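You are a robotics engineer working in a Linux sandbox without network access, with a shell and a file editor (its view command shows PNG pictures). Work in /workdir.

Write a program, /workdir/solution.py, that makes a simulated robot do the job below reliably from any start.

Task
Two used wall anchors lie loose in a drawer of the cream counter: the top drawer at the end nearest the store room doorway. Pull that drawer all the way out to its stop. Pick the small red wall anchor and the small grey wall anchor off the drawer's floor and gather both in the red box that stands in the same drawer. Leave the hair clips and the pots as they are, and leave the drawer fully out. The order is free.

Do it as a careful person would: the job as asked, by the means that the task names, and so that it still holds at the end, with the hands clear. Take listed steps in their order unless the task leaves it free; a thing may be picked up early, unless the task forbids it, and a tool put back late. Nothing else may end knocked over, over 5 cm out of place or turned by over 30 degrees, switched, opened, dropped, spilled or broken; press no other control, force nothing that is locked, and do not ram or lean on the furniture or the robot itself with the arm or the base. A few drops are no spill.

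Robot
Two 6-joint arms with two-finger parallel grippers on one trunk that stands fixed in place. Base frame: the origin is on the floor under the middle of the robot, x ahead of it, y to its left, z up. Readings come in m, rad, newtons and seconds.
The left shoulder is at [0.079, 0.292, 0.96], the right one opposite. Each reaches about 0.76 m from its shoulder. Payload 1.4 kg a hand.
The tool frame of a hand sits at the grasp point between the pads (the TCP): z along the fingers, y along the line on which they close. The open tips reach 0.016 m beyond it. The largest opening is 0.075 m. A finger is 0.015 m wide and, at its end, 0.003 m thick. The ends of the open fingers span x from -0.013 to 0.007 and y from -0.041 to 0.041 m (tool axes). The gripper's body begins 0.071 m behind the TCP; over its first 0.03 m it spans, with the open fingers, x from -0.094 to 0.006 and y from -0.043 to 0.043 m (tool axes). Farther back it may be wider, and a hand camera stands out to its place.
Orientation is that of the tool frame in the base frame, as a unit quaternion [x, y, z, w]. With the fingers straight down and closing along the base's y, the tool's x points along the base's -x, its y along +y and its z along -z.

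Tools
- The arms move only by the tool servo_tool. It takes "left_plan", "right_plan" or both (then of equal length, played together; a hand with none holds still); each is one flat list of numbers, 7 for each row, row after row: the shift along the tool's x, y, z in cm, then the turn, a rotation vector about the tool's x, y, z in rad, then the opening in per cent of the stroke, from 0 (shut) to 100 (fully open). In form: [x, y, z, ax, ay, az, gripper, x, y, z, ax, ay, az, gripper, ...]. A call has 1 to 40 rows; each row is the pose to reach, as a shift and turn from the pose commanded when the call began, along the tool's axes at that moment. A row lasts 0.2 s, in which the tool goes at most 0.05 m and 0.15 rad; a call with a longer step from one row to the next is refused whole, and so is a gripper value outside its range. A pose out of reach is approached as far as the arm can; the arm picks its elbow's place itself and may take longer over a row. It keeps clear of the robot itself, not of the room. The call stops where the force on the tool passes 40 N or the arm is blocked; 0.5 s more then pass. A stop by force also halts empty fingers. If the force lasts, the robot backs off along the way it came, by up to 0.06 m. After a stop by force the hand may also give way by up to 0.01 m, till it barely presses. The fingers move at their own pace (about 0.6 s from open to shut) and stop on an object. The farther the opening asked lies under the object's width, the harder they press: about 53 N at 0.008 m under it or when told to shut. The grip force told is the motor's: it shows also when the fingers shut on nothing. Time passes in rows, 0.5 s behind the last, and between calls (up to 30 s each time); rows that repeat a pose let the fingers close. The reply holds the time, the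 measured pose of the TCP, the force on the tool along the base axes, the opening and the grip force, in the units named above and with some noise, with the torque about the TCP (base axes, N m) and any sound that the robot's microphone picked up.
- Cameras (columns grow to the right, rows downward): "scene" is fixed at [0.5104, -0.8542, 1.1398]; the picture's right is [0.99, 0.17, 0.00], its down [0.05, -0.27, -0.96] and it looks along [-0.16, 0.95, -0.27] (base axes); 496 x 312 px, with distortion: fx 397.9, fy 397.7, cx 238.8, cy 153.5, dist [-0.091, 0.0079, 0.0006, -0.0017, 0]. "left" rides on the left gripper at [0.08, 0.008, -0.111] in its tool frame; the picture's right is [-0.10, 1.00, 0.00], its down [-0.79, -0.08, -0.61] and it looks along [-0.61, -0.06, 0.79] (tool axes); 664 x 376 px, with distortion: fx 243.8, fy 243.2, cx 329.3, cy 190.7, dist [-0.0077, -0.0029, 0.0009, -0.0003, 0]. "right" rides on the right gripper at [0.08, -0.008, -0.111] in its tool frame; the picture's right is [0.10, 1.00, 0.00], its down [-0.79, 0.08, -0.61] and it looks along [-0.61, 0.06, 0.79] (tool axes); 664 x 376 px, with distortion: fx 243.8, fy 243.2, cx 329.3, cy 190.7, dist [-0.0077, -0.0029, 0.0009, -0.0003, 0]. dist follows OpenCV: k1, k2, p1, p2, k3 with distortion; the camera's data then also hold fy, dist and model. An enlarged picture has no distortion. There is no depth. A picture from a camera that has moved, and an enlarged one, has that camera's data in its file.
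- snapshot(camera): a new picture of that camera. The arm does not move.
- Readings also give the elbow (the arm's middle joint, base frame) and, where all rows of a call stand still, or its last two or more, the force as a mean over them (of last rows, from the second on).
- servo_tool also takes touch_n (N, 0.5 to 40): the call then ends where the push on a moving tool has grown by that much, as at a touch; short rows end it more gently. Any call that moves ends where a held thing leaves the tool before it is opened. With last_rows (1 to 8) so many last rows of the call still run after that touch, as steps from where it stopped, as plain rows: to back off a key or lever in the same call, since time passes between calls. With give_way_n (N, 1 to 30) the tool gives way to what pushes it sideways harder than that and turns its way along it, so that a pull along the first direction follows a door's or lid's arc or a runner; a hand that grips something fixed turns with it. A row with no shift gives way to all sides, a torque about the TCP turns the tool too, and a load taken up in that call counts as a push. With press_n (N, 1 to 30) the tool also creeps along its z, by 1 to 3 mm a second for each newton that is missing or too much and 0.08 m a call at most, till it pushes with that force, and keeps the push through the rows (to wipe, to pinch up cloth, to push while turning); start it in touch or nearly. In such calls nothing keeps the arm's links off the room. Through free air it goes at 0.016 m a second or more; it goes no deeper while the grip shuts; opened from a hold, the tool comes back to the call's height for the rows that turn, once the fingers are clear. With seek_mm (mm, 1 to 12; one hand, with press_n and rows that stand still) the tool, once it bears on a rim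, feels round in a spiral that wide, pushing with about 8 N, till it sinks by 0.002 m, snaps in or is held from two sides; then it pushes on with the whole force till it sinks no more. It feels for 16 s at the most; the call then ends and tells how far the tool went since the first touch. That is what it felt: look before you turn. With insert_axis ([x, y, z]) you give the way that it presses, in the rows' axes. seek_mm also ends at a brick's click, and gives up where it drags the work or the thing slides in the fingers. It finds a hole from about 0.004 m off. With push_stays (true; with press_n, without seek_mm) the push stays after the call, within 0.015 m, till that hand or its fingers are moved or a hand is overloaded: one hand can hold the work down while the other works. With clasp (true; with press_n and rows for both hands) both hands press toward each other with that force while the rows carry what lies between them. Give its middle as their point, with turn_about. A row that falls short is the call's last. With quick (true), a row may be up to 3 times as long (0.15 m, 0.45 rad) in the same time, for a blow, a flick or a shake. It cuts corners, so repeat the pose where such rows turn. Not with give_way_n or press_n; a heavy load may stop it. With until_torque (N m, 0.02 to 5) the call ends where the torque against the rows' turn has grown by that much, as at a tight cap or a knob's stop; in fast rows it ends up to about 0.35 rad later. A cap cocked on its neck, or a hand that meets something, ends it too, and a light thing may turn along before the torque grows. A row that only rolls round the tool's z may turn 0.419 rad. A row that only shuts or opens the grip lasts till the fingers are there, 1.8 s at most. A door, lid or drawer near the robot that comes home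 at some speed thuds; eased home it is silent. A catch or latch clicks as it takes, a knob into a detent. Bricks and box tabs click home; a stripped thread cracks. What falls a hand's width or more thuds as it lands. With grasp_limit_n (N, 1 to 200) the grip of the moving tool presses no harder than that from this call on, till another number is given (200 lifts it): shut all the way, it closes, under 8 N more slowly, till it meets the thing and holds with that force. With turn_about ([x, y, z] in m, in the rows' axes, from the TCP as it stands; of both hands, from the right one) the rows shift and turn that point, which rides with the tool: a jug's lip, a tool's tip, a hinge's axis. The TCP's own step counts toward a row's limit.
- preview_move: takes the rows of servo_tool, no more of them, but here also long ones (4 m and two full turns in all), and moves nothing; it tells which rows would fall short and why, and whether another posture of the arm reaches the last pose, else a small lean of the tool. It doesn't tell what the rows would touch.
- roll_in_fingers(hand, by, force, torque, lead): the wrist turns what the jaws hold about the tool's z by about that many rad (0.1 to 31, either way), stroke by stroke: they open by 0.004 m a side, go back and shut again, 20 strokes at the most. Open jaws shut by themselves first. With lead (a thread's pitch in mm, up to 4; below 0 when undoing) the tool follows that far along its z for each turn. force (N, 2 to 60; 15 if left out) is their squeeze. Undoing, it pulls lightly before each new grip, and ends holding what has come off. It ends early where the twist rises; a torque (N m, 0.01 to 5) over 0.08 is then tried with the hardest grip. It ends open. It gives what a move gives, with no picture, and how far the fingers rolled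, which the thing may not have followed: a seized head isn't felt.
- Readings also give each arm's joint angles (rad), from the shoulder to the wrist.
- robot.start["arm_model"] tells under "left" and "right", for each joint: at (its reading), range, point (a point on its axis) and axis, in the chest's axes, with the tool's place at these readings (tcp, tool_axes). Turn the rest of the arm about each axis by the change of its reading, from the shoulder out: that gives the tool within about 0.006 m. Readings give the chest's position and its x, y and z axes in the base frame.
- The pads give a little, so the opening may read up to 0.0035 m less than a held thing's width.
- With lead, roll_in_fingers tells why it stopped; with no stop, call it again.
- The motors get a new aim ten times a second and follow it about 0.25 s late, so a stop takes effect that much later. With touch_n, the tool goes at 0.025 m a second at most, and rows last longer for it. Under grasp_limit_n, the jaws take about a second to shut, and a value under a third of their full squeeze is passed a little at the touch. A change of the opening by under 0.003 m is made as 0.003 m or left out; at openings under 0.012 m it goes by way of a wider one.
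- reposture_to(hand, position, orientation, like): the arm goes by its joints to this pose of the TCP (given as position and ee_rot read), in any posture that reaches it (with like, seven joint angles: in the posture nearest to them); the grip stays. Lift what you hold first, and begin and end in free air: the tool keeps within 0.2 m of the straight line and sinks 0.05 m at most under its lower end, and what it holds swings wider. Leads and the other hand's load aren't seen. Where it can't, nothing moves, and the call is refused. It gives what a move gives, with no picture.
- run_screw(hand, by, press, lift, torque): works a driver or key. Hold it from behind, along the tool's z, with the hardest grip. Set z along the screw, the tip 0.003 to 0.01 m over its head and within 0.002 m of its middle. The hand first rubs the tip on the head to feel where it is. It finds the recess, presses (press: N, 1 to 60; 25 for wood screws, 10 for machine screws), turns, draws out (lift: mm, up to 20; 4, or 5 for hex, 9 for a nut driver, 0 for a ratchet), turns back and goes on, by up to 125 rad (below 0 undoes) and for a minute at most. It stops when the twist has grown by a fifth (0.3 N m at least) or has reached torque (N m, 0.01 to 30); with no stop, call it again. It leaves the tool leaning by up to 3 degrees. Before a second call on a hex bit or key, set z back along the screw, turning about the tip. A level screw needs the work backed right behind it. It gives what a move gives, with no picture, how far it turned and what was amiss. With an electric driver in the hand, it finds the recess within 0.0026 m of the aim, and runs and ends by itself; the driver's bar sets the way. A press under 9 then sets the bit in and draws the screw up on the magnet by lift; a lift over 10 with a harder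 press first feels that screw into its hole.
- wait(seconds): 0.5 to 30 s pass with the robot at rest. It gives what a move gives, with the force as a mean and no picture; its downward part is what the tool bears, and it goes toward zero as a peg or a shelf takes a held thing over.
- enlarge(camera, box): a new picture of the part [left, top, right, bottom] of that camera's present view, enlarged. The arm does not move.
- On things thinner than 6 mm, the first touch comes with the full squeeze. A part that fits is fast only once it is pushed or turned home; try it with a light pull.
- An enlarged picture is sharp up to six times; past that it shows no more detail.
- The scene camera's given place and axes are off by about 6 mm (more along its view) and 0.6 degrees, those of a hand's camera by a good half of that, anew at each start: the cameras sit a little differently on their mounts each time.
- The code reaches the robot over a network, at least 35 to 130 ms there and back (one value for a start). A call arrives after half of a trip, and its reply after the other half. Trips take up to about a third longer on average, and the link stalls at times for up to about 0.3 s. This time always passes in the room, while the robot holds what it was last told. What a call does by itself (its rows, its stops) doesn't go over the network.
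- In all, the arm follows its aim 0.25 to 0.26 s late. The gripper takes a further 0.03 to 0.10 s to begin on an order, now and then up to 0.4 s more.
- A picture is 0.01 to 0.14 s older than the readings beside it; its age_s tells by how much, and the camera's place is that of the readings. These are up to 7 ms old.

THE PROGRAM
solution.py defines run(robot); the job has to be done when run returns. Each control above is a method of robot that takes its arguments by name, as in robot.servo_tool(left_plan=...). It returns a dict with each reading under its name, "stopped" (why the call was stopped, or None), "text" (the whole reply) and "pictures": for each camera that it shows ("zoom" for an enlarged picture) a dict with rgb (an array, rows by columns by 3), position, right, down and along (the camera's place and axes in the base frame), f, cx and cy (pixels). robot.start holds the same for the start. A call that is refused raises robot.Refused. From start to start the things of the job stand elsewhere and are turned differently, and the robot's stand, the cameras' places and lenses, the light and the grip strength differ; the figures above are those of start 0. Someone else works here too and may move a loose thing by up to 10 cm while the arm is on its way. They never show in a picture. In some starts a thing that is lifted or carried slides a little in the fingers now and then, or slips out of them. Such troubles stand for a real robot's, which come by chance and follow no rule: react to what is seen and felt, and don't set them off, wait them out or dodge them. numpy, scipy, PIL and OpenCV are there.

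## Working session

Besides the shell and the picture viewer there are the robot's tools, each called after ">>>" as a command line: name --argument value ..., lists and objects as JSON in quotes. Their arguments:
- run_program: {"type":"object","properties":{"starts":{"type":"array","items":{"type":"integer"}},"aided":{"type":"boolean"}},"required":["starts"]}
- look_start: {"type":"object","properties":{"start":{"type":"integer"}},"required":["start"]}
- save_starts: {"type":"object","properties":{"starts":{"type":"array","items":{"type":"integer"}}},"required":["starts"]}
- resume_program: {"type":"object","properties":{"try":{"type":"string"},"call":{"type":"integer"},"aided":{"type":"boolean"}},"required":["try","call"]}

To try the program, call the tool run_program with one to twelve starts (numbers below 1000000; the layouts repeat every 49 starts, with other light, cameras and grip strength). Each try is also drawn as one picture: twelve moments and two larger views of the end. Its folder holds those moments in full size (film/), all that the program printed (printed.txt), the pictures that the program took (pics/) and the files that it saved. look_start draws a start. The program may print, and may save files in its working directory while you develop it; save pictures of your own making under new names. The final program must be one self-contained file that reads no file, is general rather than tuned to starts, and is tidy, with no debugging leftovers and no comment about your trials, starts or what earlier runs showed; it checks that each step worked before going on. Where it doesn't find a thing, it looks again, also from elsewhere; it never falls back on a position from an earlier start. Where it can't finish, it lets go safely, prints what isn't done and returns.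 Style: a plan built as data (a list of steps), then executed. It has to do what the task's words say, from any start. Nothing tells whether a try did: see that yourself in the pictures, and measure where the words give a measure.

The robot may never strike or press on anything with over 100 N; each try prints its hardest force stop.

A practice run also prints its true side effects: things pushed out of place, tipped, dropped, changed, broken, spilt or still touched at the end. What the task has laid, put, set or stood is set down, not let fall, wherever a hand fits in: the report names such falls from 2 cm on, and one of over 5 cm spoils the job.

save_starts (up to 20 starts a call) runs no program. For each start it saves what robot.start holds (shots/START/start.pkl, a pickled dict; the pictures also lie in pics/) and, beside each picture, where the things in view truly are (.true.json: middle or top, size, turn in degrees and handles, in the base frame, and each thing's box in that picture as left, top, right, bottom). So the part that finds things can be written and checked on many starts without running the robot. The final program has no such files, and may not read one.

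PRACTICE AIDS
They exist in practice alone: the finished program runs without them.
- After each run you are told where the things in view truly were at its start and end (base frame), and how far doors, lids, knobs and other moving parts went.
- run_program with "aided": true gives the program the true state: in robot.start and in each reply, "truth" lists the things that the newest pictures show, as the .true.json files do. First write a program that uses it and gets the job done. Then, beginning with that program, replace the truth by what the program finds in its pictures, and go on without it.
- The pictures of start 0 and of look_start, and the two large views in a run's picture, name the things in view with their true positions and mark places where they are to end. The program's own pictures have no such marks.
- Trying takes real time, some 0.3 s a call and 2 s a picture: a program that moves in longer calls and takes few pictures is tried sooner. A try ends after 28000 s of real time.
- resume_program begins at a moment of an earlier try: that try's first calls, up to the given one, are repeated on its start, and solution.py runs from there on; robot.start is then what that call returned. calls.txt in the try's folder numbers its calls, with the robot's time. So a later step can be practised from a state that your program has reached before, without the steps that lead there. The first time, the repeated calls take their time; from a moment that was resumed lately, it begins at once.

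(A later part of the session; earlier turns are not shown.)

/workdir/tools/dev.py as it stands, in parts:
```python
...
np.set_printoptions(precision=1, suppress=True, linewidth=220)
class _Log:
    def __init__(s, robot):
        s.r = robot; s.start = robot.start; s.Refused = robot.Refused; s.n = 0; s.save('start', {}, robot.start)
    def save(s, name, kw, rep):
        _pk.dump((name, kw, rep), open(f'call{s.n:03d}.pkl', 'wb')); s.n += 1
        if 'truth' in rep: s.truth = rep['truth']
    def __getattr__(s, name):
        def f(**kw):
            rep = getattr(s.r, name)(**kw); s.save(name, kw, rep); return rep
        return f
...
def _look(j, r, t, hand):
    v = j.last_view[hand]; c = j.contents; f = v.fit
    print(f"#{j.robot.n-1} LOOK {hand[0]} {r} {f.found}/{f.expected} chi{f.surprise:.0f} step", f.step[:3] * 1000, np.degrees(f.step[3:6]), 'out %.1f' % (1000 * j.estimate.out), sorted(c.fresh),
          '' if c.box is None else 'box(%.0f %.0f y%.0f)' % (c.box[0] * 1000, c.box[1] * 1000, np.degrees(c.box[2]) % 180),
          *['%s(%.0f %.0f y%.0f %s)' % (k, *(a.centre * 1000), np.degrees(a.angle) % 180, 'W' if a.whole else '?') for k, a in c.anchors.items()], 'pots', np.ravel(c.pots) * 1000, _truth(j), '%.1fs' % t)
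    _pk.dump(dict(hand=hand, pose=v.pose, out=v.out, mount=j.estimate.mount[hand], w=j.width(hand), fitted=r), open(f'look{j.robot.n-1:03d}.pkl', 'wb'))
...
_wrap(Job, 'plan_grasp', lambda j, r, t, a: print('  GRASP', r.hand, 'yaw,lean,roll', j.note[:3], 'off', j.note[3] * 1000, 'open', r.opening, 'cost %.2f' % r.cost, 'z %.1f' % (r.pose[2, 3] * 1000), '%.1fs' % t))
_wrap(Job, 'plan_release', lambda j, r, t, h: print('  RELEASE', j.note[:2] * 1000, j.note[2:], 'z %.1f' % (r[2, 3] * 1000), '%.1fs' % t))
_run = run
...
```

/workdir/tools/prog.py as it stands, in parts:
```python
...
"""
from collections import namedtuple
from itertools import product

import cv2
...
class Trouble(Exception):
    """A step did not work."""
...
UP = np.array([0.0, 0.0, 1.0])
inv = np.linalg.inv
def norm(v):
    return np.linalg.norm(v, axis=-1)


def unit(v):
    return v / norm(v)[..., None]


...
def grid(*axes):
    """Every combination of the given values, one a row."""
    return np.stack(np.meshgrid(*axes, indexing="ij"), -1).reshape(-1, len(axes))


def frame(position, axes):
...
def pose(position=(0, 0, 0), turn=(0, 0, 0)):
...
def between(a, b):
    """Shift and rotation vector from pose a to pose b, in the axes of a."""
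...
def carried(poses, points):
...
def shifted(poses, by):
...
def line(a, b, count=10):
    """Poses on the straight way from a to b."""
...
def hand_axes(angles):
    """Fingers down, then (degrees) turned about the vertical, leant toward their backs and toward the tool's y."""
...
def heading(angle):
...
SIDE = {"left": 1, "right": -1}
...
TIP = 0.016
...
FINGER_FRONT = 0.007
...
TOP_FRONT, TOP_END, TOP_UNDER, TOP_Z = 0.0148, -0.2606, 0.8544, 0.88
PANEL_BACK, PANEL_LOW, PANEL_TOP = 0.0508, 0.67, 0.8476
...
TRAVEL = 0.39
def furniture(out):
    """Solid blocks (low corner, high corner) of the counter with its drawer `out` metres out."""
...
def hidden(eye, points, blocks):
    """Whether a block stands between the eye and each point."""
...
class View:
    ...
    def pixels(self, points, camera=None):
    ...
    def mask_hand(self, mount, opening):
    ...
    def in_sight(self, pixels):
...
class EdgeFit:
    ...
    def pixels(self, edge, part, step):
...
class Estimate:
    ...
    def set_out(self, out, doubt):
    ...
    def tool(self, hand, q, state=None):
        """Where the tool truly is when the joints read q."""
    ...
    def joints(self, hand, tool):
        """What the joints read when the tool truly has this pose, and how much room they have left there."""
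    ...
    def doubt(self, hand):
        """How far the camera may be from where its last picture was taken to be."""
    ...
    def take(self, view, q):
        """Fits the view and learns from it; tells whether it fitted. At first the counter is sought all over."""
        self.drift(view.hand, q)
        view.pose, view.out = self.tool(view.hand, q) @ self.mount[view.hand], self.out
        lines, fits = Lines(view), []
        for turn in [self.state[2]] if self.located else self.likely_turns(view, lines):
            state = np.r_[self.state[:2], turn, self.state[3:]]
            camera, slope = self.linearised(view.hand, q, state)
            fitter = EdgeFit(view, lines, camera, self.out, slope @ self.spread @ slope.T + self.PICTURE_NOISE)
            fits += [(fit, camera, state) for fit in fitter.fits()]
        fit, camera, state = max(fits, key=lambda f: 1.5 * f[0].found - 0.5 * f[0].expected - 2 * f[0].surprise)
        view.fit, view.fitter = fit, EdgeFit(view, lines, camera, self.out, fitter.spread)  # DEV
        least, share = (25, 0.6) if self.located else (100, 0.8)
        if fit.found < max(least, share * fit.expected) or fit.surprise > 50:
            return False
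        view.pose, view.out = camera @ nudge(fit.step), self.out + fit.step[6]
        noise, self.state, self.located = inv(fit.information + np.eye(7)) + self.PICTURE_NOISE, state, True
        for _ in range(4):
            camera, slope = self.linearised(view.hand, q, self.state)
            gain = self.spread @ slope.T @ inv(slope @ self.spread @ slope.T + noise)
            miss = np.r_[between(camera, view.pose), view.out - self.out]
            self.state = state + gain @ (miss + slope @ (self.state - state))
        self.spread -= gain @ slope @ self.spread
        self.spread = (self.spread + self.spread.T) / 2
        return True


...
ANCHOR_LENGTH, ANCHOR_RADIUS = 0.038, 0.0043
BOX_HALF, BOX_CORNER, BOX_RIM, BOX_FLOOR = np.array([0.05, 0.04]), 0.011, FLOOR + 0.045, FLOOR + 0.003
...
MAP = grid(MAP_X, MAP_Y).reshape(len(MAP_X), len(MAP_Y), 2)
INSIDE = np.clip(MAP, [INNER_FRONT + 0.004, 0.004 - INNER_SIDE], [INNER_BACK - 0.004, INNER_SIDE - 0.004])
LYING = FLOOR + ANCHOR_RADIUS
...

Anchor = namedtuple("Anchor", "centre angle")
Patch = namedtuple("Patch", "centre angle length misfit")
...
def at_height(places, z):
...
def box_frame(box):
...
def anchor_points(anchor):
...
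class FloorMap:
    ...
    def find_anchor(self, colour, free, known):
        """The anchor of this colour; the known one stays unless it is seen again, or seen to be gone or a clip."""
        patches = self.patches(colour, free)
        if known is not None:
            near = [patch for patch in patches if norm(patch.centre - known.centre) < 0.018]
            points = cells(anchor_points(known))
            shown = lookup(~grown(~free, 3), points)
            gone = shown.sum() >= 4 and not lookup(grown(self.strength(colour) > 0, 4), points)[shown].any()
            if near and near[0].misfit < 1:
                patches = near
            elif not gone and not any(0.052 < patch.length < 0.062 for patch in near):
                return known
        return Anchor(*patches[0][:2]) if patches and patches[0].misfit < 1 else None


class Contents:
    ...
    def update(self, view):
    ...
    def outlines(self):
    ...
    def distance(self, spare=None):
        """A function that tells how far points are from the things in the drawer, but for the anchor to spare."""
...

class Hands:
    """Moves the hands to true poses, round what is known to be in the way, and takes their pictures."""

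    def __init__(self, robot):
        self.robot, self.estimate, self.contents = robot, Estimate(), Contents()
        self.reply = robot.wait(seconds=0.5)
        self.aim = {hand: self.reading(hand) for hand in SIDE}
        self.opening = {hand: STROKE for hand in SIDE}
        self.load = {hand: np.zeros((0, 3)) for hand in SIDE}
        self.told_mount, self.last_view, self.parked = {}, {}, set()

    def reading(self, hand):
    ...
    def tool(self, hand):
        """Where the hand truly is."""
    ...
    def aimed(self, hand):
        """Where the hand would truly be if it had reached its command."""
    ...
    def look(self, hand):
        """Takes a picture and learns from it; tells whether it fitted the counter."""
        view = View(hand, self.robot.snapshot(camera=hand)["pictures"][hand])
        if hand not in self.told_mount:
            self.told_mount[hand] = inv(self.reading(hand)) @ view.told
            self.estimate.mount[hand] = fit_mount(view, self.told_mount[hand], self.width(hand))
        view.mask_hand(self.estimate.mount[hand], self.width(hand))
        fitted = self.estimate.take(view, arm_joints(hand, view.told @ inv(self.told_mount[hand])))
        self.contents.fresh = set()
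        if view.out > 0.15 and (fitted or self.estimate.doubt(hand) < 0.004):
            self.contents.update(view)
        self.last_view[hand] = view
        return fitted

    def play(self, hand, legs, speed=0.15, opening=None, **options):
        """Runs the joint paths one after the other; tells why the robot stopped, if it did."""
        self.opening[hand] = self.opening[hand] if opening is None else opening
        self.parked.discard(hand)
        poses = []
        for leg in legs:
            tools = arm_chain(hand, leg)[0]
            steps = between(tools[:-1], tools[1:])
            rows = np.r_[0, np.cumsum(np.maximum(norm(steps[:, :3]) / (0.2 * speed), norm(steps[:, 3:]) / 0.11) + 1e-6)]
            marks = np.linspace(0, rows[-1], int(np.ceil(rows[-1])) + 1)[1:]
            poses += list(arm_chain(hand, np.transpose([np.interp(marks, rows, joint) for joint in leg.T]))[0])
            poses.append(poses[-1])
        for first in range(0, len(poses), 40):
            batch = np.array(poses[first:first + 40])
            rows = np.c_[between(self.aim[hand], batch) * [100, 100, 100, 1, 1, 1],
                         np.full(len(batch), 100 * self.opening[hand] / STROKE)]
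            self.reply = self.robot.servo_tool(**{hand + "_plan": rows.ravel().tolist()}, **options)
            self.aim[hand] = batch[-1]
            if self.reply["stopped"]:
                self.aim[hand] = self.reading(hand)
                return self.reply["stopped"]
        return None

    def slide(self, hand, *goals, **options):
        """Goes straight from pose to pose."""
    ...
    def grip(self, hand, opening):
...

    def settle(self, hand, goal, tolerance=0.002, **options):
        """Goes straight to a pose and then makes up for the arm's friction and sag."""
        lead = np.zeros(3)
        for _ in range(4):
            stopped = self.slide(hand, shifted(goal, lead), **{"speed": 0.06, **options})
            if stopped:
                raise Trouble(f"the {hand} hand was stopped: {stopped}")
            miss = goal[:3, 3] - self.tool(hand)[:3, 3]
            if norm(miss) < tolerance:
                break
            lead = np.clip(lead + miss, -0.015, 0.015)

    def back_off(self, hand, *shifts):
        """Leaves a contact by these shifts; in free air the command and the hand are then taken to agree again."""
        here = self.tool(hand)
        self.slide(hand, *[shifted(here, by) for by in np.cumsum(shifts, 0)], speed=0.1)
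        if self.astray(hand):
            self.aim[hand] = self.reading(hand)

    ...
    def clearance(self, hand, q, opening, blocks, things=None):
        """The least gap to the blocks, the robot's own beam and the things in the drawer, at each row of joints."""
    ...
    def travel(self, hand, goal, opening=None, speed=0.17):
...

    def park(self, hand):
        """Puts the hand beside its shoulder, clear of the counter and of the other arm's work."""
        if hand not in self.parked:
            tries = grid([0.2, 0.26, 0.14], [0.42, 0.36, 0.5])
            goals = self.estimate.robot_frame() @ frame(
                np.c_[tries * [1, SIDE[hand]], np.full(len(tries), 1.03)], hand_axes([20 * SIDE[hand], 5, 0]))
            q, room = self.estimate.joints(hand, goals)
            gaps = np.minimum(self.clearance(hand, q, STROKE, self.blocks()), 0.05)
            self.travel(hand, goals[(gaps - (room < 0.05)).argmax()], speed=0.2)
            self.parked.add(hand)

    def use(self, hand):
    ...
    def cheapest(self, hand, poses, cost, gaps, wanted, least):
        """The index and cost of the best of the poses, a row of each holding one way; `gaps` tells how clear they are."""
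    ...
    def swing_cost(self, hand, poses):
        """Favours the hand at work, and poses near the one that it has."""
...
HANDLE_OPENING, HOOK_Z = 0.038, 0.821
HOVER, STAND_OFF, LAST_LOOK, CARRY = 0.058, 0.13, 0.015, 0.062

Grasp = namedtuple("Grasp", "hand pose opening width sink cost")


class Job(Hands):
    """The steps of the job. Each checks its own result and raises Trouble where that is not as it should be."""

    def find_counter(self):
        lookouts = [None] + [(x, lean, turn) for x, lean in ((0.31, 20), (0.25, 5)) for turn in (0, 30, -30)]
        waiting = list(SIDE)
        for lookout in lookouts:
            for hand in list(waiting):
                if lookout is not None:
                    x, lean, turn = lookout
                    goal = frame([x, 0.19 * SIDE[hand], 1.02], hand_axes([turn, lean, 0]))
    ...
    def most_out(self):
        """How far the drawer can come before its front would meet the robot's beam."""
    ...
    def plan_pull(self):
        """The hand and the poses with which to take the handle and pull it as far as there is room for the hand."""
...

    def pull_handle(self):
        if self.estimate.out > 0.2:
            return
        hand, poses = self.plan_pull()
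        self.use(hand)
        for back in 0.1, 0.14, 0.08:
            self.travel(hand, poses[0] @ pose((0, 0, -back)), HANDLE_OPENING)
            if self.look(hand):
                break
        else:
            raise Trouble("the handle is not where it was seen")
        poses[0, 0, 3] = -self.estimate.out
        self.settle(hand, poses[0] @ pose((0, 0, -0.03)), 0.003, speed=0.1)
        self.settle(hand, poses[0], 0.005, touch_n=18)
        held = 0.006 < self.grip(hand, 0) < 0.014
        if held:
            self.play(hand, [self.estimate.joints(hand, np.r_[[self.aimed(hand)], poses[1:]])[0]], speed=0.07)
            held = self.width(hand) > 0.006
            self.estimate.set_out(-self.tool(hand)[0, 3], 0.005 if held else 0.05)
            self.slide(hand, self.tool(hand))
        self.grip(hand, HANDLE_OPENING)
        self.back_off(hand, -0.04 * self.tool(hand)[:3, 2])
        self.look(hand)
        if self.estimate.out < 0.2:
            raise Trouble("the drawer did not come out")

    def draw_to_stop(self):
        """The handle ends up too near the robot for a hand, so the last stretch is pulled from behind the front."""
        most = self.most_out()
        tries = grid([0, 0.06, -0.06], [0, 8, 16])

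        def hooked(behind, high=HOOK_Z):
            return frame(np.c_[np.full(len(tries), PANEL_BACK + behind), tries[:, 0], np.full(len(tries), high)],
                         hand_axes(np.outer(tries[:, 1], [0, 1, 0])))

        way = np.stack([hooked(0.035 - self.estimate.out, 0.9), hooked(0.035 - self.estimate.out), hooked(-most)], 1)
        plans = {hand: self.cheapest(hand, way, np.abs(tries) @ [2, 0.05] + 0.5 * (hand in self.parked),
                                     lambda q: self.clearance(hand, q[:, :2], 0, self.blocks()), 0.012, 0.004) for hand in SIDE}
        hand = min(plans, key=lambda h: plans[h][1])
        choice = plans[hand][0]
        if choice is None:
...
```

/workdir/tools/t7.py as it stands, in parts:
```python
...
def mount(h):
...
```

```bash
cd /workdir && python3 - <<'EOF'
p='/workdir/src/d_move.py'; s=open(p).read()
s=s.replace('''        self.contents.fresh = set()
        if view.out > 0.15 and (fitted or self.estimate.doubt(hand) < 0.004):
            self.contents.update(view)
        self.last_view[hand] = view
        return fitted
''','''        view.fitted = fitted  # DEV
        trusted = fitted or self.estimate.doubt(hand) < 0.004
        if trusted and view.out > 0.15:
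            self.contents.update(view)
        self.last_view[hand] = view
        return fitted
''')
s=s.replace('''            self.aim[hand] = batch[-1]
            if self.reply["stopped"]:
                self.aim[hand] = self.reading(hand)
                return self.reply["stopped"]
''','''            if self.reply["stopped"]:
                way = np.concatenate([line(a, b) for a, b in zip([self.aim[hand], *batch], batch)])
                self.aim[hand] = way[norm(between(way, self.reading(hand)) * [1, 1, 1, 0.2, 0.2, 0.2]).argmin()]
                return self.reply["stopped"]
            self.aim[hand] = batch[-1]
''')
a=s.index('    def settle('); b=s.index('    def back_off(')
s=s[:a]+'''    def settle(self, hand, goal, tolerance, speed=0.06, **options):
        """Goes straight to a pose and then makes up for the arm's friction and sag."""
        lead, stops = np.zeros(3), 0
        for _ in range(4):
            stopped = self.slide(hand, shifted(goal, lead), speed=speed, **options)
            stops += bool(stopped)
            miss = goal[:3, 3] - self.tool(hand)[:3, 3]
            if norm(miss) < tolerance or stops > 1:
                break
            lead = lead if stopped else np.clip(lead + miss, -0.015, 0.015)
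        if norm(miss) > tolerance + 0.008:
            raise Trouble(f"something holds up the {hand} hand")

'''+s[b:]
a=s.index('    def park(')
s=s[:a]+'''    def is_above(self, hand, goal, height, beside, turned):
        miss = self.tool(hand)[:3, 3] - goal[:3, 3]
        return miss[2] < height + 0.015 and norm(miss[:2]) < beside and norm(between(goal, self.tool(hand))[3:]) < turned

'''+s[a:]
open(p,'w').write(s)
p='/workdir/src/b_see.py'; s=open(p).read()
s=s.replace("least, share = (25, 0.6) if","least, share = (30, 0.5) if")
open(p,'w').write(s)
p='/workdir/src/c_find.py'; s=open(p).read()
s=s.replace('Anchor = namedtuple("Anchor", "centre angle")','Anchor = namedtuple("Anchor", "centre angle sightings")')
s=s.replace('''            if near and near[0].misfit < 1:
                patches = near
            elif not gone and not any(0.052 < patch.length < 0.062 for patch in near):
                return known
        return Anchor(*patches[0][:2]) if''','''            if near and near[0].misfit < 1:
                return Anchor(*near[0][:2], known.sightings + 1)
            if not gone and not any(0.052 < patch.length < 0.062 for patch in near):
                return known
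        return Anchor(*patches[0][:2], 1) if''')
open(p,'w').write(s)
p='/workdir/src/a_model.py'; s=open(p).read()
s=s.replace("from collections import namedtuple\nfrom itertools","from collections import namedtuple\nfrom contextlib import suppress\nfrom itertools")
open(p,'w').write(s)

p='/workdir/src/e_task.py'; s=open(p).read()
a=s.index('    def pull_handle(self):')
head=s[:a].replace('''Grasp = namedtuple("Grasp", "hand pose opening width sink cost")
''','''TOUCH = 20

Grasp = namedtuple("Grasp", "hand pose opening width sink cost")
''').replace('''HOVER, STAND_OFF, LAST_LOOK, CARRY = 0.058, 0.13, 0.015, 0.062

TOUCH''','''STAND_OFF, HOVER, LAST_LOOK, CARRY = 0.13, 0.058, 0.015, 0.062
TOUCH''').replace('''    """The steps of the job. Each checks its own result and raises Trouble where that is not as it should be."""
''','''    """The steps of the job and the checks of their results. A step that cannot go on raises Trouble."""

    def __init__(self, robot):
        super().__init__(robot)
        self.grasp, self.tried, self.viewpoints = None, [], []
''')
new='''    def pull_handle(self):
        hand, poses = self.plan_pull()
        self.use(hand)
        for back in 0.1, 0.14, 0.08:
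            self.travel(hand, poses[0] @ pose((0, 0, -back)), HANDLE_OPENING)
            if self.look(hand):
                break
        else:
            raise Trouble("the handle is not where it was seen")
        poses[0, 0, 3] = -self.estimate.out
        self.settle(hand, poses[0] @ pose((0, 0, -0.03)), 0.003, speed=0.1)
        try:
            self.settle(hand, poses[0], 0.005, touch_n=TOUCH)
            if not 0.006 < self.grip(hand, 0) < 0.014:
                raise Trouble("the fingers missed the handle")
            self.play(hand, [self.estimate.joints(hand, np.r_[[self.aimed(hand)], poses[1:]])[0]], speed=0.07)
            self.estimate.set_out(-self.tool(hand)[0, 3], 0.005 if self.width(hand) > 0.006 else 0.05)
            self.slide(hand, self.tool(hand))
        finally:
            self.grip(hand, HANDLE_OPENING)
            self.back_off(hand, -0.04 * self.tool(hand)[:3, 2])
        self.look(hand)

    def draw_to_stop(self):
        """The handle ends up too near the robot for a hand, so the last stretch is pulled from behind the front."""
        most = self.most_out()
        if most < TRAVEL - 0.015 and self.estimate.out > most - 0.01:
            raise Trouble("the robot's own frame stands in the drawer's way")
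        tries = grid([0, 0.06, -0.06], [0, 8, 16])

        def hooked(behind, high=HOOK_Z):
            return frame(np.c_[np.full(len(tries), PANEL_BACK + behind), tries[:, 0], np.full(len(tries), high)],
                         hand_axes(np.outer(tries[:, 1], [0, 1, 0])))

        way = np.stack([hooked(0.035 - self.estimate.out, 0.9), hooked(0.035 - self.estimate.out), hooked(-most)], 1)
        plans = {hand: self.cheapest(hand, way, np.abs(tries) @ [2, 0.05] + 0.5 * (hand in self.parked),
                                     lambda q: self.clearance(hand, q[:, :2], 0, self.blocks()), 0.012, 0.004) for hand in SIDE}
        hand = min(plans, key=lambda h: plans[h][1])
        choice = plans[hand][0]
        if choice is None:
            raise Trouble("no hand reaches behind the drawer's front")
        self.use(hand)
        self.travel(hand, way[choice, 0], 0)
        self.look(hand)
        self.settle(hand, hooked(0.035 - self.estimate.out, 0.9)[choice], 0.008)
        self.settle(hand, hooked(0.035 - self.estimate.out)[choice], 0.008, speed=0.08)
        reached = self.estimate.out - 0.01
        for aim in np.arange(max(self.estimate.out, most - 0.02), most + 0.11, 0.015):
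            stopped = self.slide(hand, hooked(FINGER_FRONT - aim)[choice], speed=0.05)
            edge = carried(self.tool(hand), np.array([[FINGER_FRONT, 0, HOOK_Z - PANEL_TOP]]))[0]
            before, reached = reached, PANEL_BACK - edge[0]
            if stopped or (reached > most - 0.012 and reached - before < 0.004):
                break
        self.estimate.set_out(min(reached, TRAVEL), 0.006)
        self.back_off(hand, [0.03, 0, 0], 0.08 * UP)
        if not self.look(hand):
            self.survey(self.open_floor())

    def open_floor(self):
        """The floor that is not under the worktop, without what the box and the pots stand on."""
        floor = MAP[..., 0] < self.estimate.out + TOP_FRONT
        for outline in self.contents.outlines():
            floor &= norm(MAP - outline[:, :2].mean(0)) > np.ptp(outline[:, :2], axis=0).mean() / 2 + 0.018
        return floor

    def covered(self, hand, poses, spots):
        """Whether the furniture, the box or a pot hides each spot from the camera, at each pose of the hand."""
        tall = np.reshape([[outline.min(0), outline.max(0)] for outline in self.contents.outlines()], (-1, 2, 3))
        blocks = np.r_[furniture(self.estimate.out), tall + [[0.006, 0.006, 0], [-0.006, -0.006, 0]] - [self.estimate.out, 0, 0]]
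        return hidden((poses @ self.estimate.mount[hand])[:, None, :3, 3], spots, blocks)

    def survey(self, wanted):
        """Looks from a new place from which most of the wanted part of the floor is in sight."""
        spots = at_height(INSIDE[::14, ::14][wanted[::14, ::14]], LYING) - [self.estimate.out, 0, 0]
        tries = grid([0.1, 0.17, 0.24, 0.31], np.linspace(-0.18, 0.18, 7), [0.92, 0.97], np.arange(-75, 76, 25), [0, 12, 25])
        poses = frame(tries[:, :3] - [self.estimate.out, 0, 0], hand_axes(np.c_[tries[:, 3:], np.zeros(len(tries))]))
        plans = {}
        for hand in SIDE:
            view, cameras = self.last_view[hand], poses @ self.estimate.mount[hand]
            view.mask_hand(self.estimate.mount[hand], 0)
            eyes = cameras[:, None, :3, 3]
            shown = view.in_sight(view.pixels(spots, cameras)) & ~self.covered(hand, poses, spots)
            worth = (shown * np.minimum(0.36 / norm(spots - eyes), 1) ** 2).sum(1) / max(len(spots), 1)
            again = sum(np.exp(-(norm(eyes[:, 0] - eye) / 0.06) ** 2) for eye in self.viewpoints[-4:])
            plans[hand] = self.cheapest(hand, poses[:, None], 4 * (1 - worth) + again + self.swing_cost(hand, poses),
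                                        lambda q: self.clearance(hand, q, 0, self.blocks()), 0.03, 0.015)
        hand = min(plans, key=lambda h: plans[h][1])
        if plans[hand][0] is None:
            raise Trouble("no hand can look into the drawer")
        self.use(hand)
        self.travel(hand, poses[plans[hand][0]], 0)
        self.look(hand)
        self.viewpoints.append(self.last_view[hand].pose[:3, 3])

    def search(self, found):
        """Looks over the whole floor, view by view, till `found` says so."""
        self.contents.unseen[:] = True
        for _ in range(5):
            wanted = self.contents.unseen & self.open_floor()
            if found() or wanted.sum() < 600:
                break
            self.survey(wanted)
        return found()

    def look_over(self):
        self.survey(self.open_floor())

    def plan_grasp(self, anchor):
        """The best way to pinch the anchor, across it or else end to end, with the fingertips on the floor."""
        things, blocks, plans = self.contents.distance(spare=anchor), self.blocks(floor=False), []
        points, along = anchor_points(anchor) - [self.estimate.out, 0, 0], heading(anchor.angle)
        leans, rolls = np.arange(-20, 46, 5), np.arange(-24, 25, 4)
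        across = grid((np.c_[[0, 180]] + [0, -10, 10, -20, 20, -30, 30]).ravel(), leans, rolls, [0, -0.005, 0.005, -0.01, 0.01])
        for tries, opening, width, base in ((across, 0.028, 2 * ANCHOR_RADIUS, 0), (across, 0.02, 2 * ANCHOR_RADIUS, 0.6),
                                            (grid([90, -90], leans, rolls / 2, [0]), 0.056, ANCHOR_LENGTH, 2.5)):
            axes = hand_axes(tries[:, :3] + [np.degrees(anchor.angle), 0, 0])
            tips = grid([-0.004, FINGER_FRONT], [-width / 2 - 0.003, width / 2 + 0.003], [TIP])
            depth = (-(tips @ axes[:, 2].T).min(0) - ANCHOR_RADIUS) / -axes[:, 2, 2]
            poses = frame(points.mean(0) + tries[:, 3:] * along - depth[:, None] * axes[..., 2], axes)
            sink = (opening - width) / 2 * np.abs(axes[:, 2, 1])
            way = np.stack([shifted(poses, (sink[:, None] + up) * UP) for up in (0, 0.025, HOVER)], 1)
            skew = (tries[:, 0] + 45) % 90 - 45
            cost = base + (skew / 22) ** 2 + ((tries[:, 1] - 8) / 35) ** 2 + (tries[:, 2] / 14) ** 2 + (tries[:, 3] / 0.011) ** 2
            for hand in SIDE:
                limit = min([plan.cost for plan in plans], default=np.inf)
                total = cost + self.swing_cost(hand, way[:, 2]) + 0.6 * self.covered(hand, way[:, 1], points).mean(1)
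                for tried in self.tried:
                    total += 0.4 * (tried.hand == hand) * np.exp(-(norm(between(tried.pose, poses)[:, 3:]) / 0.4) ** 2)
                k, total = self.cheapest(hand, way, np.where(total < limit, total, np.inf),
                                         lambda q: self.clearance(hand, q, opening, blocks, things), 0.008, 0.001)
                if k is not None:
                    plans.append(Grasp(hand, way[k, 0], opening, width, sink[k], total))
                    self.note = tries[k] if total < limit else self.note  # DEV
        if not plans:
            raise Trouble("there is no room to take the anchor")
        return min(plans, key=lambda plan: plan.cost)

    def stand_off(self, hand, goal):
        """The highest pose above the goal that is in reach and clear."""
        poses = shifted(goal, np.linspace(STAND_OFF, HOVER, 6)[:, None] * UP)
        q, room = self.estimate.joints(hand, poses)
        fine = (room > 0.04) & (self.clearance(hand, q, 0.03, self.blocks()) > 0.008)
        return poses[fine.argmax() if fine.any() else -1]

    def close_in(self, colour):
        """Comes down over the anchor and looks at each height; gives the grasp, or None if the anchor is elsewhere."""
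        anchor = self.contents.anchors[colour]
        grasp = self.plan_grasp(anchor)
        hand, goal = grasp.hand, grasp.pose
        self.use(hand)
        for height in (STAND_OFF, HOVER, LAST_LOOK)[self.is_above(hand, goal, STAND_OFF, 0.06, 0.6):]:
            if height == STAND_OFF:
                self.travel(hand, self.stand_off(hand, goal), grasp.opening)
            elif height == HOVER and not self.is_above(hand, goal, HOVER, 0.012, 0.15):
                self.travel(hand, shifted(goal, HOVER * UP), grasp.opening, speed=0.12)
            else:
                self.settle(hand, shifted(goal, HOVER * UP), 0.007, opening=grasp.opening)
            if height == LAST_LOOK:
                self.settle(hand, shifted(goal, LAST_LOOK * UP), 0.003, touch_n=TOUCH)
            if not self.look(hand) and self.estimate.doubt(hand) > 0.004:
                self.survey(norm(MAP - anchor.centre) < 0.05)
                return None
            seen = self.contents.anchors[colour]
            if seen is None or norm(seen.centre - anchor.centre) > 0.007 or abs(np.sin(seen.angle - anchor.angle)) > 0.2:
                return None
            goal = shifted(grasp.pose, at_height(seen.centre - anchor.centre, 0))
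        return grasp._replace(pose=goal)

    def line_up(self, colour):
        contents = self.contents
        for _ in range(6):
            if not self.search(lambda: contents.anchors[colour] is not None and contents.box is not None):
                raise Trouble("the red box is not in sight" if contents.box is None else "the anchor is not in sight")
            if contents.anchors[colour].sightings < 2:
                self.survey(norm(MAP - contents.anchors[colour].centre) < 0.05)
            elif (grasp := self.close_in(colour)) is not None and contents.box is not None:
                return grasp
        raise Trouble("the anchor could not be lined up")

    def touch_down(self, hand, goal, press):
        """Goes down to the goal, with the command leading as it does now and `press` metres farther."""
        for _ in range(2):
            miss = goal[:3, 3] - self.tool(hand)[:3, 3]
            self.slide(hand, shifted(self.aimed(hand), miss - press * UP), touch_n=TOUCH)
            if self.tool(hand)[2, 3] < goal[2, 3] + 0.003:
                break
        return self.tool(hand)[2, 3] - goal[2, 3]

    def holds(self):
        grasp = self.grasp
        return grasp is not None and self.opening[grasp.hand] == 0 and -0.005 < self.width(grasp.hand) - grasp.width < 0.004

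    def check_hold(self):
        if not self.holds():
            raise Trouble("the anchor is not in the fingers")

    def pinch(self, colour):
        grasp = self.line_up(colour)
        hand, self.grasp = grasp.hand, grasp
        self.tried.append(grasp)
        if self.touch_down(hand, grasp.pose, 0.005) > 0.005:
            raise Trouble("the fingers did not reach the drawer's floor")
        self.slide(hand, shifted(self.aimed(hand), -grasp.sink * UP), opening=0)
        load = carried(inv(self.tool(hand)), anchor_points(self.contents.anchors[colour]) - [self.estimate.out, 0, 0])
        self.load[hand] = load * [1, grasp.width == ANCHOR_LENGTH, 1]
        self.contents.anchors[colour] = None
        self.contents.boxed.pop(colour, None)
        if not self.holds():
            self.grip(hand, grasp.opening)
            raise Trouble("the fingers missed the anchor")

    def plan_release(self):
        """The best pose in which to lay what the hand holds on the box's floor."""
        hand, box, things, blocks = self.grasp.hand, self.contents.box, self.contents.distance(), self.blocks(floor=False)
        tries = grid(np.linspace(-0.022, 0.022, 5), [-0.014, 0, 0.014], np.arange(-180, 180, 15), np.arange(-20, 41, 10),
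                     np.arange(-20, 21, 10))
        axes = hand_axes(tries[:, 2:] + [np.degrees(box[2]) % 15, 0, 0])
        opening, load = self.grasp.width + 0.01, self.load[hand]
        tips = grid([-0.004, FINGER_FRONT], [-opening / 2 - 0.003, opening / 2 + 0.003], [TIP])
        lowest = np.minimum((tips @ axes[:, 2].T).min(0), (load @ axes[:, 2].T).min(0) - ANCHOR_RADIUS)
        places = carried(box_frame(box), at_height(tries[:, :2], 0))[:, :2] - (axes @ load.mean(0))[:, :2]
        poses = frame(np.c_[places - [self.estimate.out, 0], BOX_FLOOR + 0.002 - lowest], axes)
        way = np.stack([shifted(poses, up * UP) for up in (0, 0.02, 0.04, CARRY)], 1)
        slant = axes[:, 2] @ unit(load[-1] - load[0])
        cost = (slant / 0.35) ** 2 + (tries[:, 4] / 30) ** 2 + 2 * self.swing_cost(hand, way[:, -1])
        cost += 0.3 * norm((tries[:, :2] - [0.02 if self.contents.boxed else -0.02, 0]) / 0.02) ** 2
        k, _ = self.cheapest(hand, way, cost, lambda q: self.clearance(hand, q, opening, blocks, things), 0.011, 0.002)
        if k is None:
            raise Trouble("there is no room to reach into the box")
        self.note = tries[k]  # DEV
        return poses[k]

    def carry_to_box(self):
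        """Lifts the anchor just over the box's rim, and follows the box if that has moved; gives the pose to let go in."""
        hand, contents, goal = self.grasp.hand, self.contents, self.plan_release()
        self.settle(hand, shifted(self.grasp.pose, (CARRY + 0.006) * UP), 0.012)
        for _ in range(4):
            self.check_hold()
            box = contents.box
            self.travel(hand, shifted(goal, CARRY * UP), speed=0.1)
            self.look(hand)
            self.check_hold()
            if contents.box is None:
                break
            if norm(contents.box[:2] - box[:2]) < 0.007 and abs(np.sin(contents.box[2] - box[2])) < 0.1:
                return shifted(goal, at_height(contents.box[:2] - box[:2], 0))
            goal = self.plan_release()
        raise Trouble("the red box is not where it was seen")

    def lay(self, goal):
        """Sets the anchor down, lets go and rises; tells where it lies."""
        hand = self.grasp.hand
        if self.tool(hand)[2, 3] > goal[2, 3] + 0.02:
            self.settle(hand, shifted(goal, (CARRY - 0.008) * UP), 0.005)
            self.settle(hand, shifted(goal, 0.012 * UP), 0.005, touch_n=TOUCH)
        if self.touch_down(hand, goal, 0.001) > 0.015:
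            raise Trouble("the anchor could not be set down")
        laid = carried(self.tool(hand), self.load[hand]) + [self.estimate.out, 0, 0] if self.holds() else None
        self.grip(hand, self.grasp.width + 0.01)
        self.load[hand] = NOTHING
        self.back_off(hand, (CARRY + 0.01) * UP)
        return laid

    def gather(self, colour):
        self.pinch(colour)
        laid = self.lay(self.carry_to_box())
        if laid is not None:
            self.contents.boxed[colour] = carried(inv(box_frame(self.contents.box)), laid)
        self.look(self.grasp.hand)
        self.tried.clear()

    def recover(self):
        """After trouble, a hand that still holds an anchor lays it back where it was taken."""
        if self.holds():
            if not self.is_above(self.grasp.hand, self.grasp.pose, CARRY, 0.012, 0.15):
                self.travel(self.grasp.hand, shifted(self.grasp.pose, CARRY * UP), speed=0.1)
            self.lay(self.grasp.pose)
        self.load = dict.fromkeys(SIDE, NOTHING)

    def withdraw(self):
        for hand in sorted(SIDE, key=lambda h: h in self.parked):
            self.park(hand)

    def is_gathered(self, colour):
        return colour in self.contents.boxed and self.contents.anchors[colour] is None


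Step = namedtuple("Step", "name action done tries needed")

WORK = [
    Step("find the cream counter", Job.find_counter, lambda job: job.estimate.located, 1, True),
    Step("pull the drawer out by its handle", Job.pull_handle, lambda job: job.estimate.out > 0.17, 3, True),
    Step("bring the drawer to its stop", Job.draw_to_stop, lambda job: job.estimate.out > TRAVEL - 0.003, 3, False),
    Step("put the red anchor in the box", lambda job: job.gather("red"), lambda job: job.is_gathered("red"), 4, False),
    Step("put the grey anchor in the box", lambda job: job.gather("grey"), lambda job: job.is_gathered("grey"), 4, False),
]
REVIEW = Step("look the drawer over", Job.look_over, None, 1, False)
LEAVE = Step("take the hands away", Job.withdraw, lambda job: len(job.parked) == len(SIDE), 3, False)
PLAN = WORK + [REVIEW] + WORK


def execute(job, step):
    """Tries a step till its result checks out; gives the reason if it never does."""
    reason = "its result did not check out"
    for _ in range(step.tries):
        if step.done is not None and step.done(job):
            break
        try:
            step.action(job)
        except (Trouble, job.robot.Refused) as trouble:
            reason = str(trouble)
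            print("TROUBLE", step.name, "-", reason)  # DEV
            with suppress(Trouble, job.robot.Refused):
                job.recover()
    return None if step.done is None or step.done(job) else reason


def run(robot):
    job, reasons = Job(robot), {}
    for step in PLAN:
        reasons[step.name] = execute(job, step)
        if reasons[step.name] and step.needed:
            break
    if job.estimate.located:
        reasons[LEAVE.name] = execute(job, LEAVE)
    for step in WORK + [LEAVE]:
        if not step.done(job):
            print(f"Not done: {step.name} ({reasons.get(step.name) or 'an earlier step failed'})")
'''
open(p,'w').write(head+new)
p='/workdir/src/d_move.py'; s=open(p).read()
s=s.replace('''class Hands:''','''NOTHING = np.zeros((0, 3))


class Hands:''').replace("self.load = {hand: np.zeros((0, 3)) for hand in SIDE}","self.load = dict.fromkeys(SIDE, NOTHING)")
open(p,'w').write(s)
p='/workdir/tools/dev.py'; s=open(p).read()
s=s.replace("sorted(c.fresh),","")
s=s.replace("*['%s(%.0f %.0f y%.0f %s)' % (k, *(a.centre * 1000), np.degrees(a.angle) % 180, 'W' if a.whole else '?') for k, a in c.anchors.items()]","*['%s(%.0f %.0f y%.0f n%d)' % (k, *(a.centre * 1000), np.degrees(a.angle) % 180, a.sightings) for k, a in c.anchors.items() if a]")
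s=s.replace("lambda j, r, t, h: print('  RELEASE'","lambda j, r, t: print('  RELEASE'")
# keep the tool's reply short: the log goes to a file
s=s.replace("class _Log:","""_print = print
def print(*a):
    with open('log.txt', 'a') as f: _print(*a, file=f)
    if str(a[0]).startswith(('TROUBLE', 'Not done', 'Traceback')): _print(*[str(x)[-600:] for x in a])
class _Log:""")
s=s.replace("class _Log:","""def _slim(rep):
    return {k: v for k, v in rep.items() if k != 'arm_model'}
class _Log:""").replace("_pk.dump((name, kw, rep)","_pk.dump((name, kw, _slim(rep))")
open(p,'w').write(s)
EOF
tools/build.sh tools/dev.py && python3 -c "
import ast;ast.parse(open('solution.py').read())"; python3 -m pyflakes tools/prog.py 2>&1 | head; python3 --version; df -h /workdir | tail -1
```

```text
python3.13: No module named pyflakes
Python 3.13.15
/dev/vda        252G  1.9G   80G   3% /
```

>>> run_program --starts '[15,2,3,5,6,7]' --aided true

```text
start 15: the program ran to its end; ended at 69 s after 28 calls; force stops 0; side effects: none; picture: runs/009_start15/film.png
truly, at the start (base frame, m): grooming counter far right top drawer middle [0.859, 0.0, 0.729], slid to 0.0 (shut 0.0, open 0.39)
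truly, at the end (base frame, m): grooming counter far right top drawer middle [0.469, 0.0, 0.729], slid to 0.39 (shut 0.0, open 0.39); wall anchor middle [0.532, -0.128, 0.7], turned -68.0 degrees; spent battery box middle [0.391, -0.126, 0.719], turned -160.0 degrees; wall anchor middle [0.582, -0.19, 0.7], turned -75.0 degrees
truly, parts that move: grooming counter far right top drawer slides from 0 (shut) to 390 (open) mm: 0 at the start, 0 to 390 on the way, 390 at the end; grooming counter far right second drawer slides from 0 (shut) to 390 (open) mm: 0 at the start, 0 to 0 on the way, 0 at the end; pink toothbrush button slides from 0 (shut) to 3 (open) mm: -0 at the start, -0 to -0 on the way, -0 at the end; blue toothbrush button slides from 0 (shut) to 3 (open) mm: -0 at the start, -0 to -0 on the way, -0 at the end
inch(colour)
    ~~~~~~~~~~^^^^^^^^
  File "solution.py", line 1271, in pinch
    grasp = self.line_up(colour)
  File "solution.py", line 1249, in line_up
    elif (grasp := self.close_in(colour)) is not None and contents.box is not None:
                   ~~~~~~~~~~~~~^^^^^^^^
  File "solution.py", line 1224, in close_in
    for height in (STAND_OFF, HOVER, LAST_LOOK)[self.is_above(hand, goal, STAND_OFF, 0.06, 0.6):]:
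                  ~~~~~~~~~~~~~~~~~~~~~~~~~~~~~^^^^^^^^^^^^^^^^^^^^^^^^^^^^^^^^^^^^^^^^^^^^^^^^^^
TypeError: slice indices must be integers or None or have an __index__ method

start 2: the program ran to its end; ended at 59 s after 25 calls; force stops 0; side effects: none; picture: runs/009_start2/film.png
truly, at the start (base frame, m): grooming counter far right top drawer middle [0.759, 0.0, 0.729], slid to 0.0 (shut 0.0, open 0.39); hair brush middle [0.66, 0.212, 0.895], turned -88.0 degrees; electric toothbrush middle [0.74, -0.1, 0.988], turned -90.0 degrees
truly, at the end (base frame, m): grooming counter far right top drawer middle [0.369, 0.0, 0.729], slid to 0.39 (shut 0.0, open 0.39); wall anchor middle [0.438, -0.109, 0.7], turned -90.0 degrees; spent battery box middle [0.282, -0.143, 0.719], turned -37.0 degrees; wall anchor middle [0.43, -0.177, 0.7], turned 149.0 degrees; hair clip middle [0.276, 0.093, 0.699], turned -91.0 degrees; hair clip middle [0.275, 0.016, 0.699], turned -95.0 degrees; hair clip middle [0.305, 0.093, 0.699], turned -91.0 degrees; hair clip middle [0.305, 0.016, 0.699], turned -92.0 degrees; hair clip middle [0.335, 0.092, 0.699], turned -90.0 degrees; hair clip middle [0.335, 0.016, 0.699], turned -92.0 degrees; hair clip middle [0.365, 0.092, 0.699], turned -91.0 degrees; hair clip middle [0.366, 0.017, 0.699], turned -91.0 degrees; hair clip middle [0.394, 0.094, 0.699], turned -92.0 degrees; hair clip middle [0.393, 0.015, 0.699], turned -85.0 degrees; hair clip middle [0.425, 0.092, 0.699], turned -88.0 degrees; hair clip middle [0.425, 0.017, 0.699], turned -90.0 degrees
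truly, parts that move: grooming counter far right top drawer slides from 0 (shut) to 390 (open) mm: 0 at the start, 0 to 390 on the way, 390 at the end; grooming counter far right second drawer slides from 0 (shut) to 390 (open) mm: 0 at the start, 0 to 0 on the way, 0 at the end; pink toothbrush button slides from 0 (shut) to 3 (open) mm: -0 at the start, -0 to -0 on the way, -0 at the end
inch(colour)
    ~~~~~~~~~~^^^^^^^^
  File "solution.py", line 1271, in pinch
    grasp = self.line_up(colour)
  File "solution.py", line 1249, in line_up
    elif (grasp := self.close_in(colour)) is not None and contents.box is not None:
                   ~~~~~~~~~~~~~^^^^^^^^
  File "solution.py", line 1224, in close_in
    for height in (STAND_OFF, HOVER, LAST_LOOK)[self.is_above(hand, goal, STAND_OFF, 0.06, 0.6):]:
                  ~~~~~~~~~~~~~~~~~~~~~~~~~~~~~^^^^^^^^^^^^^^^^^^^^^^^^^^^^^^^^^^^^^^^^^^^^^^^^^^
TypeError: slice indices must be integers or None or have an __index__ method

start 3: the program ran to its end; ended at 66 s after 29 calls; force stops 0; side effects: none; picture: runs/009_start3/film.png
truly, at the start (base frame, m): grooming counter far right top drawer middle [0.859, 0.05, 0.729], slid to 0.0 (shut 0.0, open 0.39); hair brush middle [0.76, 0.262, 0.895], turned -88.0 degrees
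truly, at the end (base frame, m): grooming counter far right top drawer middle [0.469, 0.05, 0.729], slid to 0.39 (shut 0.0, open 0.39); wall anchor middle [0.581, 0.008, 0.7], turned -71.0 degrees; spent battery box middle [0.41, -0.089, 0.719], turned 77.0 degrees; wall anchor middle [0.574, -0.096, 0.7], turned -92.0 degrees; hair clip middle [0.493, 0.089, 0.699], turned -85.0 degrees; hair clip middle [0.466, 0.09, 0.699], turned -91.0 degrees; hair clip middle [0.525, 0.091, 0.699], turned -90.0 degrees; hair clip middle [0.435, 0.09, 0.699], turned -92.0 degrees; hair clip middle [0.405, 0.09, 0.699], turned -92.0 degrees; hair wax pot middle [0.66, 0.04, 0.716], turned 180.0 degrees; hair wax pot middle [0.66, -0.06, 0.716], turned 180.0 degrees; hair clip middle [0.494, 0.168, 0.699], turned -92.0 degrees; hair clip middle [0.525, 0.166, 0.699], turned -88.0 degrees; hair clip middle [0.465, 0.166, 0.699], turned -91.0 degrees; hair clip middle [0.435, 0.166, 0.699], turned -90.0 degrees; hair clip middle [0.405, 0.167, 0.699], turned -91.0 degrees
truly, parts that move: grooming counter far right top drawer slides from 0 (shut) to 390 (open) mm: 0 at the start, 0 to 390 on the way, 390 at the end; grooming counter far right second drawer slides from 0 (shut) to 390 (open) mm: 0 at the start, 0 to 0 on the way, 0 at the end; pink toothbrush button slides from 0 (shut) to 3 (open) mm: -0 at the start, -0 to -0 on the way, -0 at the end; blue toothbrush button slides from 0 (shut) to 3 (open) mm: -0 at the start, -0 to -0 on the way, -0 at the end
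inch(colour)
    ~~~~~~~~~~^^^^^^^^
  File "solution.py", line 1271, in pinch
    grasp = self.line_up(colour)
  File "solution.py", line 1249, in line_up
    elif (grasp := self.close_in(colour)) is not None and contents.box is not None:
                   ~~~~~~~~~~~~~^^^^^^^^
  File "solution.py", line 1224, in close_in
    for height in (STAND_OFF, HOVER, LAST_LOOK)[self.is_above(hand, goal, STAND_OFF, 0.06, 0.6):]:
                  ~~~~~~~~~~~~~~~~~~~~~~~~~~~~~^^^^^^^^^^^^^^^^^^^^^^^^^^^^^^^^^^^^^^^^^^^^^^^^^^
TypeError: slice indices must be integers or None or have an __index__ method

start 5: the program ran to its end; ended at 71 s after 28 calls; force stops 0; side effects: none; picture: runs/009_start5/film.png
truly, at the start (base frame, m): grooming counter far right top drawer middle [0.759, 0.05, 0.729], slid to 0.0 (shut 0.0, open 0.39); hair brush middle [0.66, 0.262, 0.895], turned -88.0 degrees; electric toothbrush middle [0.74, -0.05, 0.988], turned -90.0 degrees
truly, at the end (base frame, m): grooming counter far right top drawer middle [0.369, 0.05, 0.729], slid to 0.39 (shut 0.0, open 0.39); wall anchor middle [0.395, -0.066, 0.7], turned 89.0 degrees; spent battery box middle [0.359, 0.037, 0.719], turned 63.0 degrees; wall anchor middle [0.439, -0.1, 0.7], turned -96.0 degrees; hair clip middle [0.325, 0.213, 0.699], turned -90.0 degrees; hair clip middle [0.356, 0.215, 0.699], turned -91.0 degrees; hair clip middle [0.325, 0.138, 0.699], turned -87.0 degrees
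truly, parts that move: grooming counter far right top drawer slides from 0 (shut) to 390 (open) mm: 0 at the start, 0 to 390 on the way, 390 at the end; grooming counter far right second drawer slides from 0 (shut) to 390 (open) mm: 0 at the start, 0 to 0 on the way, 0 at the end
inch(colour)
    ~~~~~~~~~~^^^^^^^^
  File "solution.py", line 1271, in pinch
    grasp = self.line_up(colour)
  File "solution.py", line 1249, in line_up
    elif (grasp := self.close_in(colour)) is not None and contents.box is not None:
                   ~~~~~~~~~~~~~^^^^^^^^
  File "solution.py", line 1224, in close_in
    for height in (STAND_OFF, HOVER, LAST_LOOK)[self.is_above(hand, goal, STAND_OFF, 0.06, 0.6):]:
                  ~~~~~~~~~~~~~~~~~~~~~~~~~~~~~^^^^^^^^^^^^^^^^^^^^^^^^^^^^^^^^^^^^^^^^^^^^^^^^^^
TypeError: slice indices must be integers or None or have an __index__ method

start 6: the program ran to its end; ended at 60 s after 26 calls; force stops 0; side effects: none; picture: runs/009_start6/film.png
truly, at the start (base frame, m): grooming counter far right top drawer middle [0.809, 0.05, 0.729], slid to 0.0 (shut 0.0, open 0.39); hair brush middle [0.71, 0.262, 0.895], turned -88.0 degrees
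truly, at the end (base frame, m): grooming counter far right top drawer middle [0.419, 0.05, 0.729], slid to 0.39 (shut 0.0, open 0.39); wall anchor middle [0.426, -0.025, 0.7], turned 122.0 degrees; spent battery box middle [0.332, -0.063, 0.719], turned -58.0 degrees; wall anchor middle [0.463, -0.121, 0.7], turned -152.0 degrees; hair clip middle [0.295, 0.099, 0.699], turned -87.0 degrees; hair clip middle [0.325, 0.098, 0.699], turned -95.0 degrees; hair clip middle [0.355, 0.098, 0.699], turned -92.0 degrees; hair clip middle [0.385, 0.099, 0.699], turned -92.0 degrees; hair clip middle [0.295, 0.174, 0.699], turned -90.0 degrees; hair clip middle [0.326, 0.176, 0.699], turned -91.0 degrees; hair clip middle [0.416, 0.099, 0.699], turned -91.0 degrees; hair clip middle [0.355, 0.176, 0.699], turned -91.0 degrees; hair clip middle [0.385, 0.175, 0.699], turned -90.0 degrees; hair clip middle [0.443, 0.098, 0.699], turned -85.0 degrees; hair clip middle [0.415, 0.174, 0.699], turned -91.0 degrees; hair clip middle [0.475, 0.099, 0.699], turned -90.0 degrees
truly, parts that move: grooming counter far right top drawer slides from 0 (shut) to 390 (open) mm: 0 at the start, 0 to 390 on the way, 390 at the end; grooming counter far right second drawer slides from 0 (shut) to 390 (open) mm: 0 at the start, 0 to 0 on the way, 0 at the end; pink toothbrush button slides from 0 (shut) to 3 (open) mm: -0 at the start, -0 to -0 on the way, -0 at the end; blue toothbrush button slides from 0 (shut) to 3 (open) mm: -0 at the start, -0 to -0 on the way, -0 at the end
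inch(colour)
    ~~~~~~~~~~^^^^^^^^
  File "solution.py", line 1271, in pinch
    grasp = self.line_up(colour)
  File "solution.py", line 1249, in line_up
    elif (grasp := self.close_in(colour)) is not None and contents.box is not None:
                   ~~~~~~~~~~~~~^^^^^^^^
  File "solution.py", line 1224, in close_in
    for height in (STAND_OFF, HOVER, LAST_LOOK)[self.is_above(hand, goal, STAND_OFF, 0.06, 0.6):]:
                  ~~~~~~~~~~~~~~~~~~~~~~~~~~~~~^^^^^^^^^^^^^^^^^^^^^^^^^^^^^^^^^^^^^^^^^^^^^^^^^^
TypeError: slice indices must be integers or None or have an __index__ method

start 7: the program ran to its end; ended at 66 s after 28 calls; force stops 0; side effects: none; picture: runs/009_start7/film.png
truly, at the start (base frame, m): grooming counter far right top drawer middle [0.809, 0.05, 0.729], slid to 0.0 (shut 0.0, open 0.39); hair brush middle [0.71, 0.262, 0.895], turned -88.0 degrees
truly, at the end (base frame, m): grooming counter far right top drawer middle [0.419, 0.05, 0.729], slid to 0.39 (shut 0.0, open 0.39); wall anchor middle [0.439, -0.01, 0.7], turned 141.0 degrees; spent battery box middle [0.328, -0.078, 0.719], turned 105.0 degrees; wall anchor middle [0.472, -0.147, 0.7], turned -175.0 degrees; hair clip middle [0.385, 0.043, 0.699], turned -92.0 degrees; hair clip middle [0.355, 0.042, 0.699], turned -92.0 degrees; hair clip middle [0.325, 0.042, 0.699], turned -95.0 degrees; hair clip middle [0.416, 0.043, 0.699], turned -91.0 degrees; hair clip middle [0.385, 0.119, 0.699], turned -90.0 degrees; hair clip middle [0.355, 0.12, 0.699], turned -91.0 degrees; hair clip middle [0.443, 0.042, 0.699], turned -85.0 degrees; hair clip middle [0.295, 0.043, 0.699], turned -87.0 degrees; hair clip middle [0.415, 0.118, 0.699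], turned -91.0 degrees; hair clip middle [0.326, 0.12, 0.699], turned -91.0 degrees; hair clip middle [0.295, 0.118, 0.699], turned -90.0 degrees; hair clip middle [0.444, 0.12, 0.699], turned -92.0 degrees
truly, parts that move: grooming counter far right top drawer slides from 0 (shut) to 390 (open) mm: 0 at the start, 0 to 390 on the way, 390 at the end; grooming counter far right second drawer slides from 0 (shut) to 390 (open) mm: 0 at the start, 0 to 0 on the way, 0 at the end; pink toothbrush button slides from 0 (shut) to 3 (open) mm: -0 at the start, -0 to -0 on the way, -0 at the end
inch(colour)
    ~~~~~~~~~~^^^^^^^^
  File "solution.py", line 1271, in pinch
    grasp = self.line_up(colour)
  File "solution.py", line 1249, in line_up
    elif (grasp := self.close_in(colour)) is not None and contents.box is not None:
                   ~~~~~~~~~~~~~^^^^^^^^
  File "solution.py", line 1224, in close_in
    for height in (STAND_OFF, HOVER, LAST_LOOK)[self.is_above(hand, goal, STAND_OFF, 0.06, 0.6):]:
                  ~~~~~~~~~~~~~~~~~~~~~~~~~~~~~^^^^^^^^^^^^^^^^^^^^^^^^^^^^^^^^^^^^^^^^^^^^^^^^^^
TypeError: slice indices must be integers or None or have an __index__ method
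```

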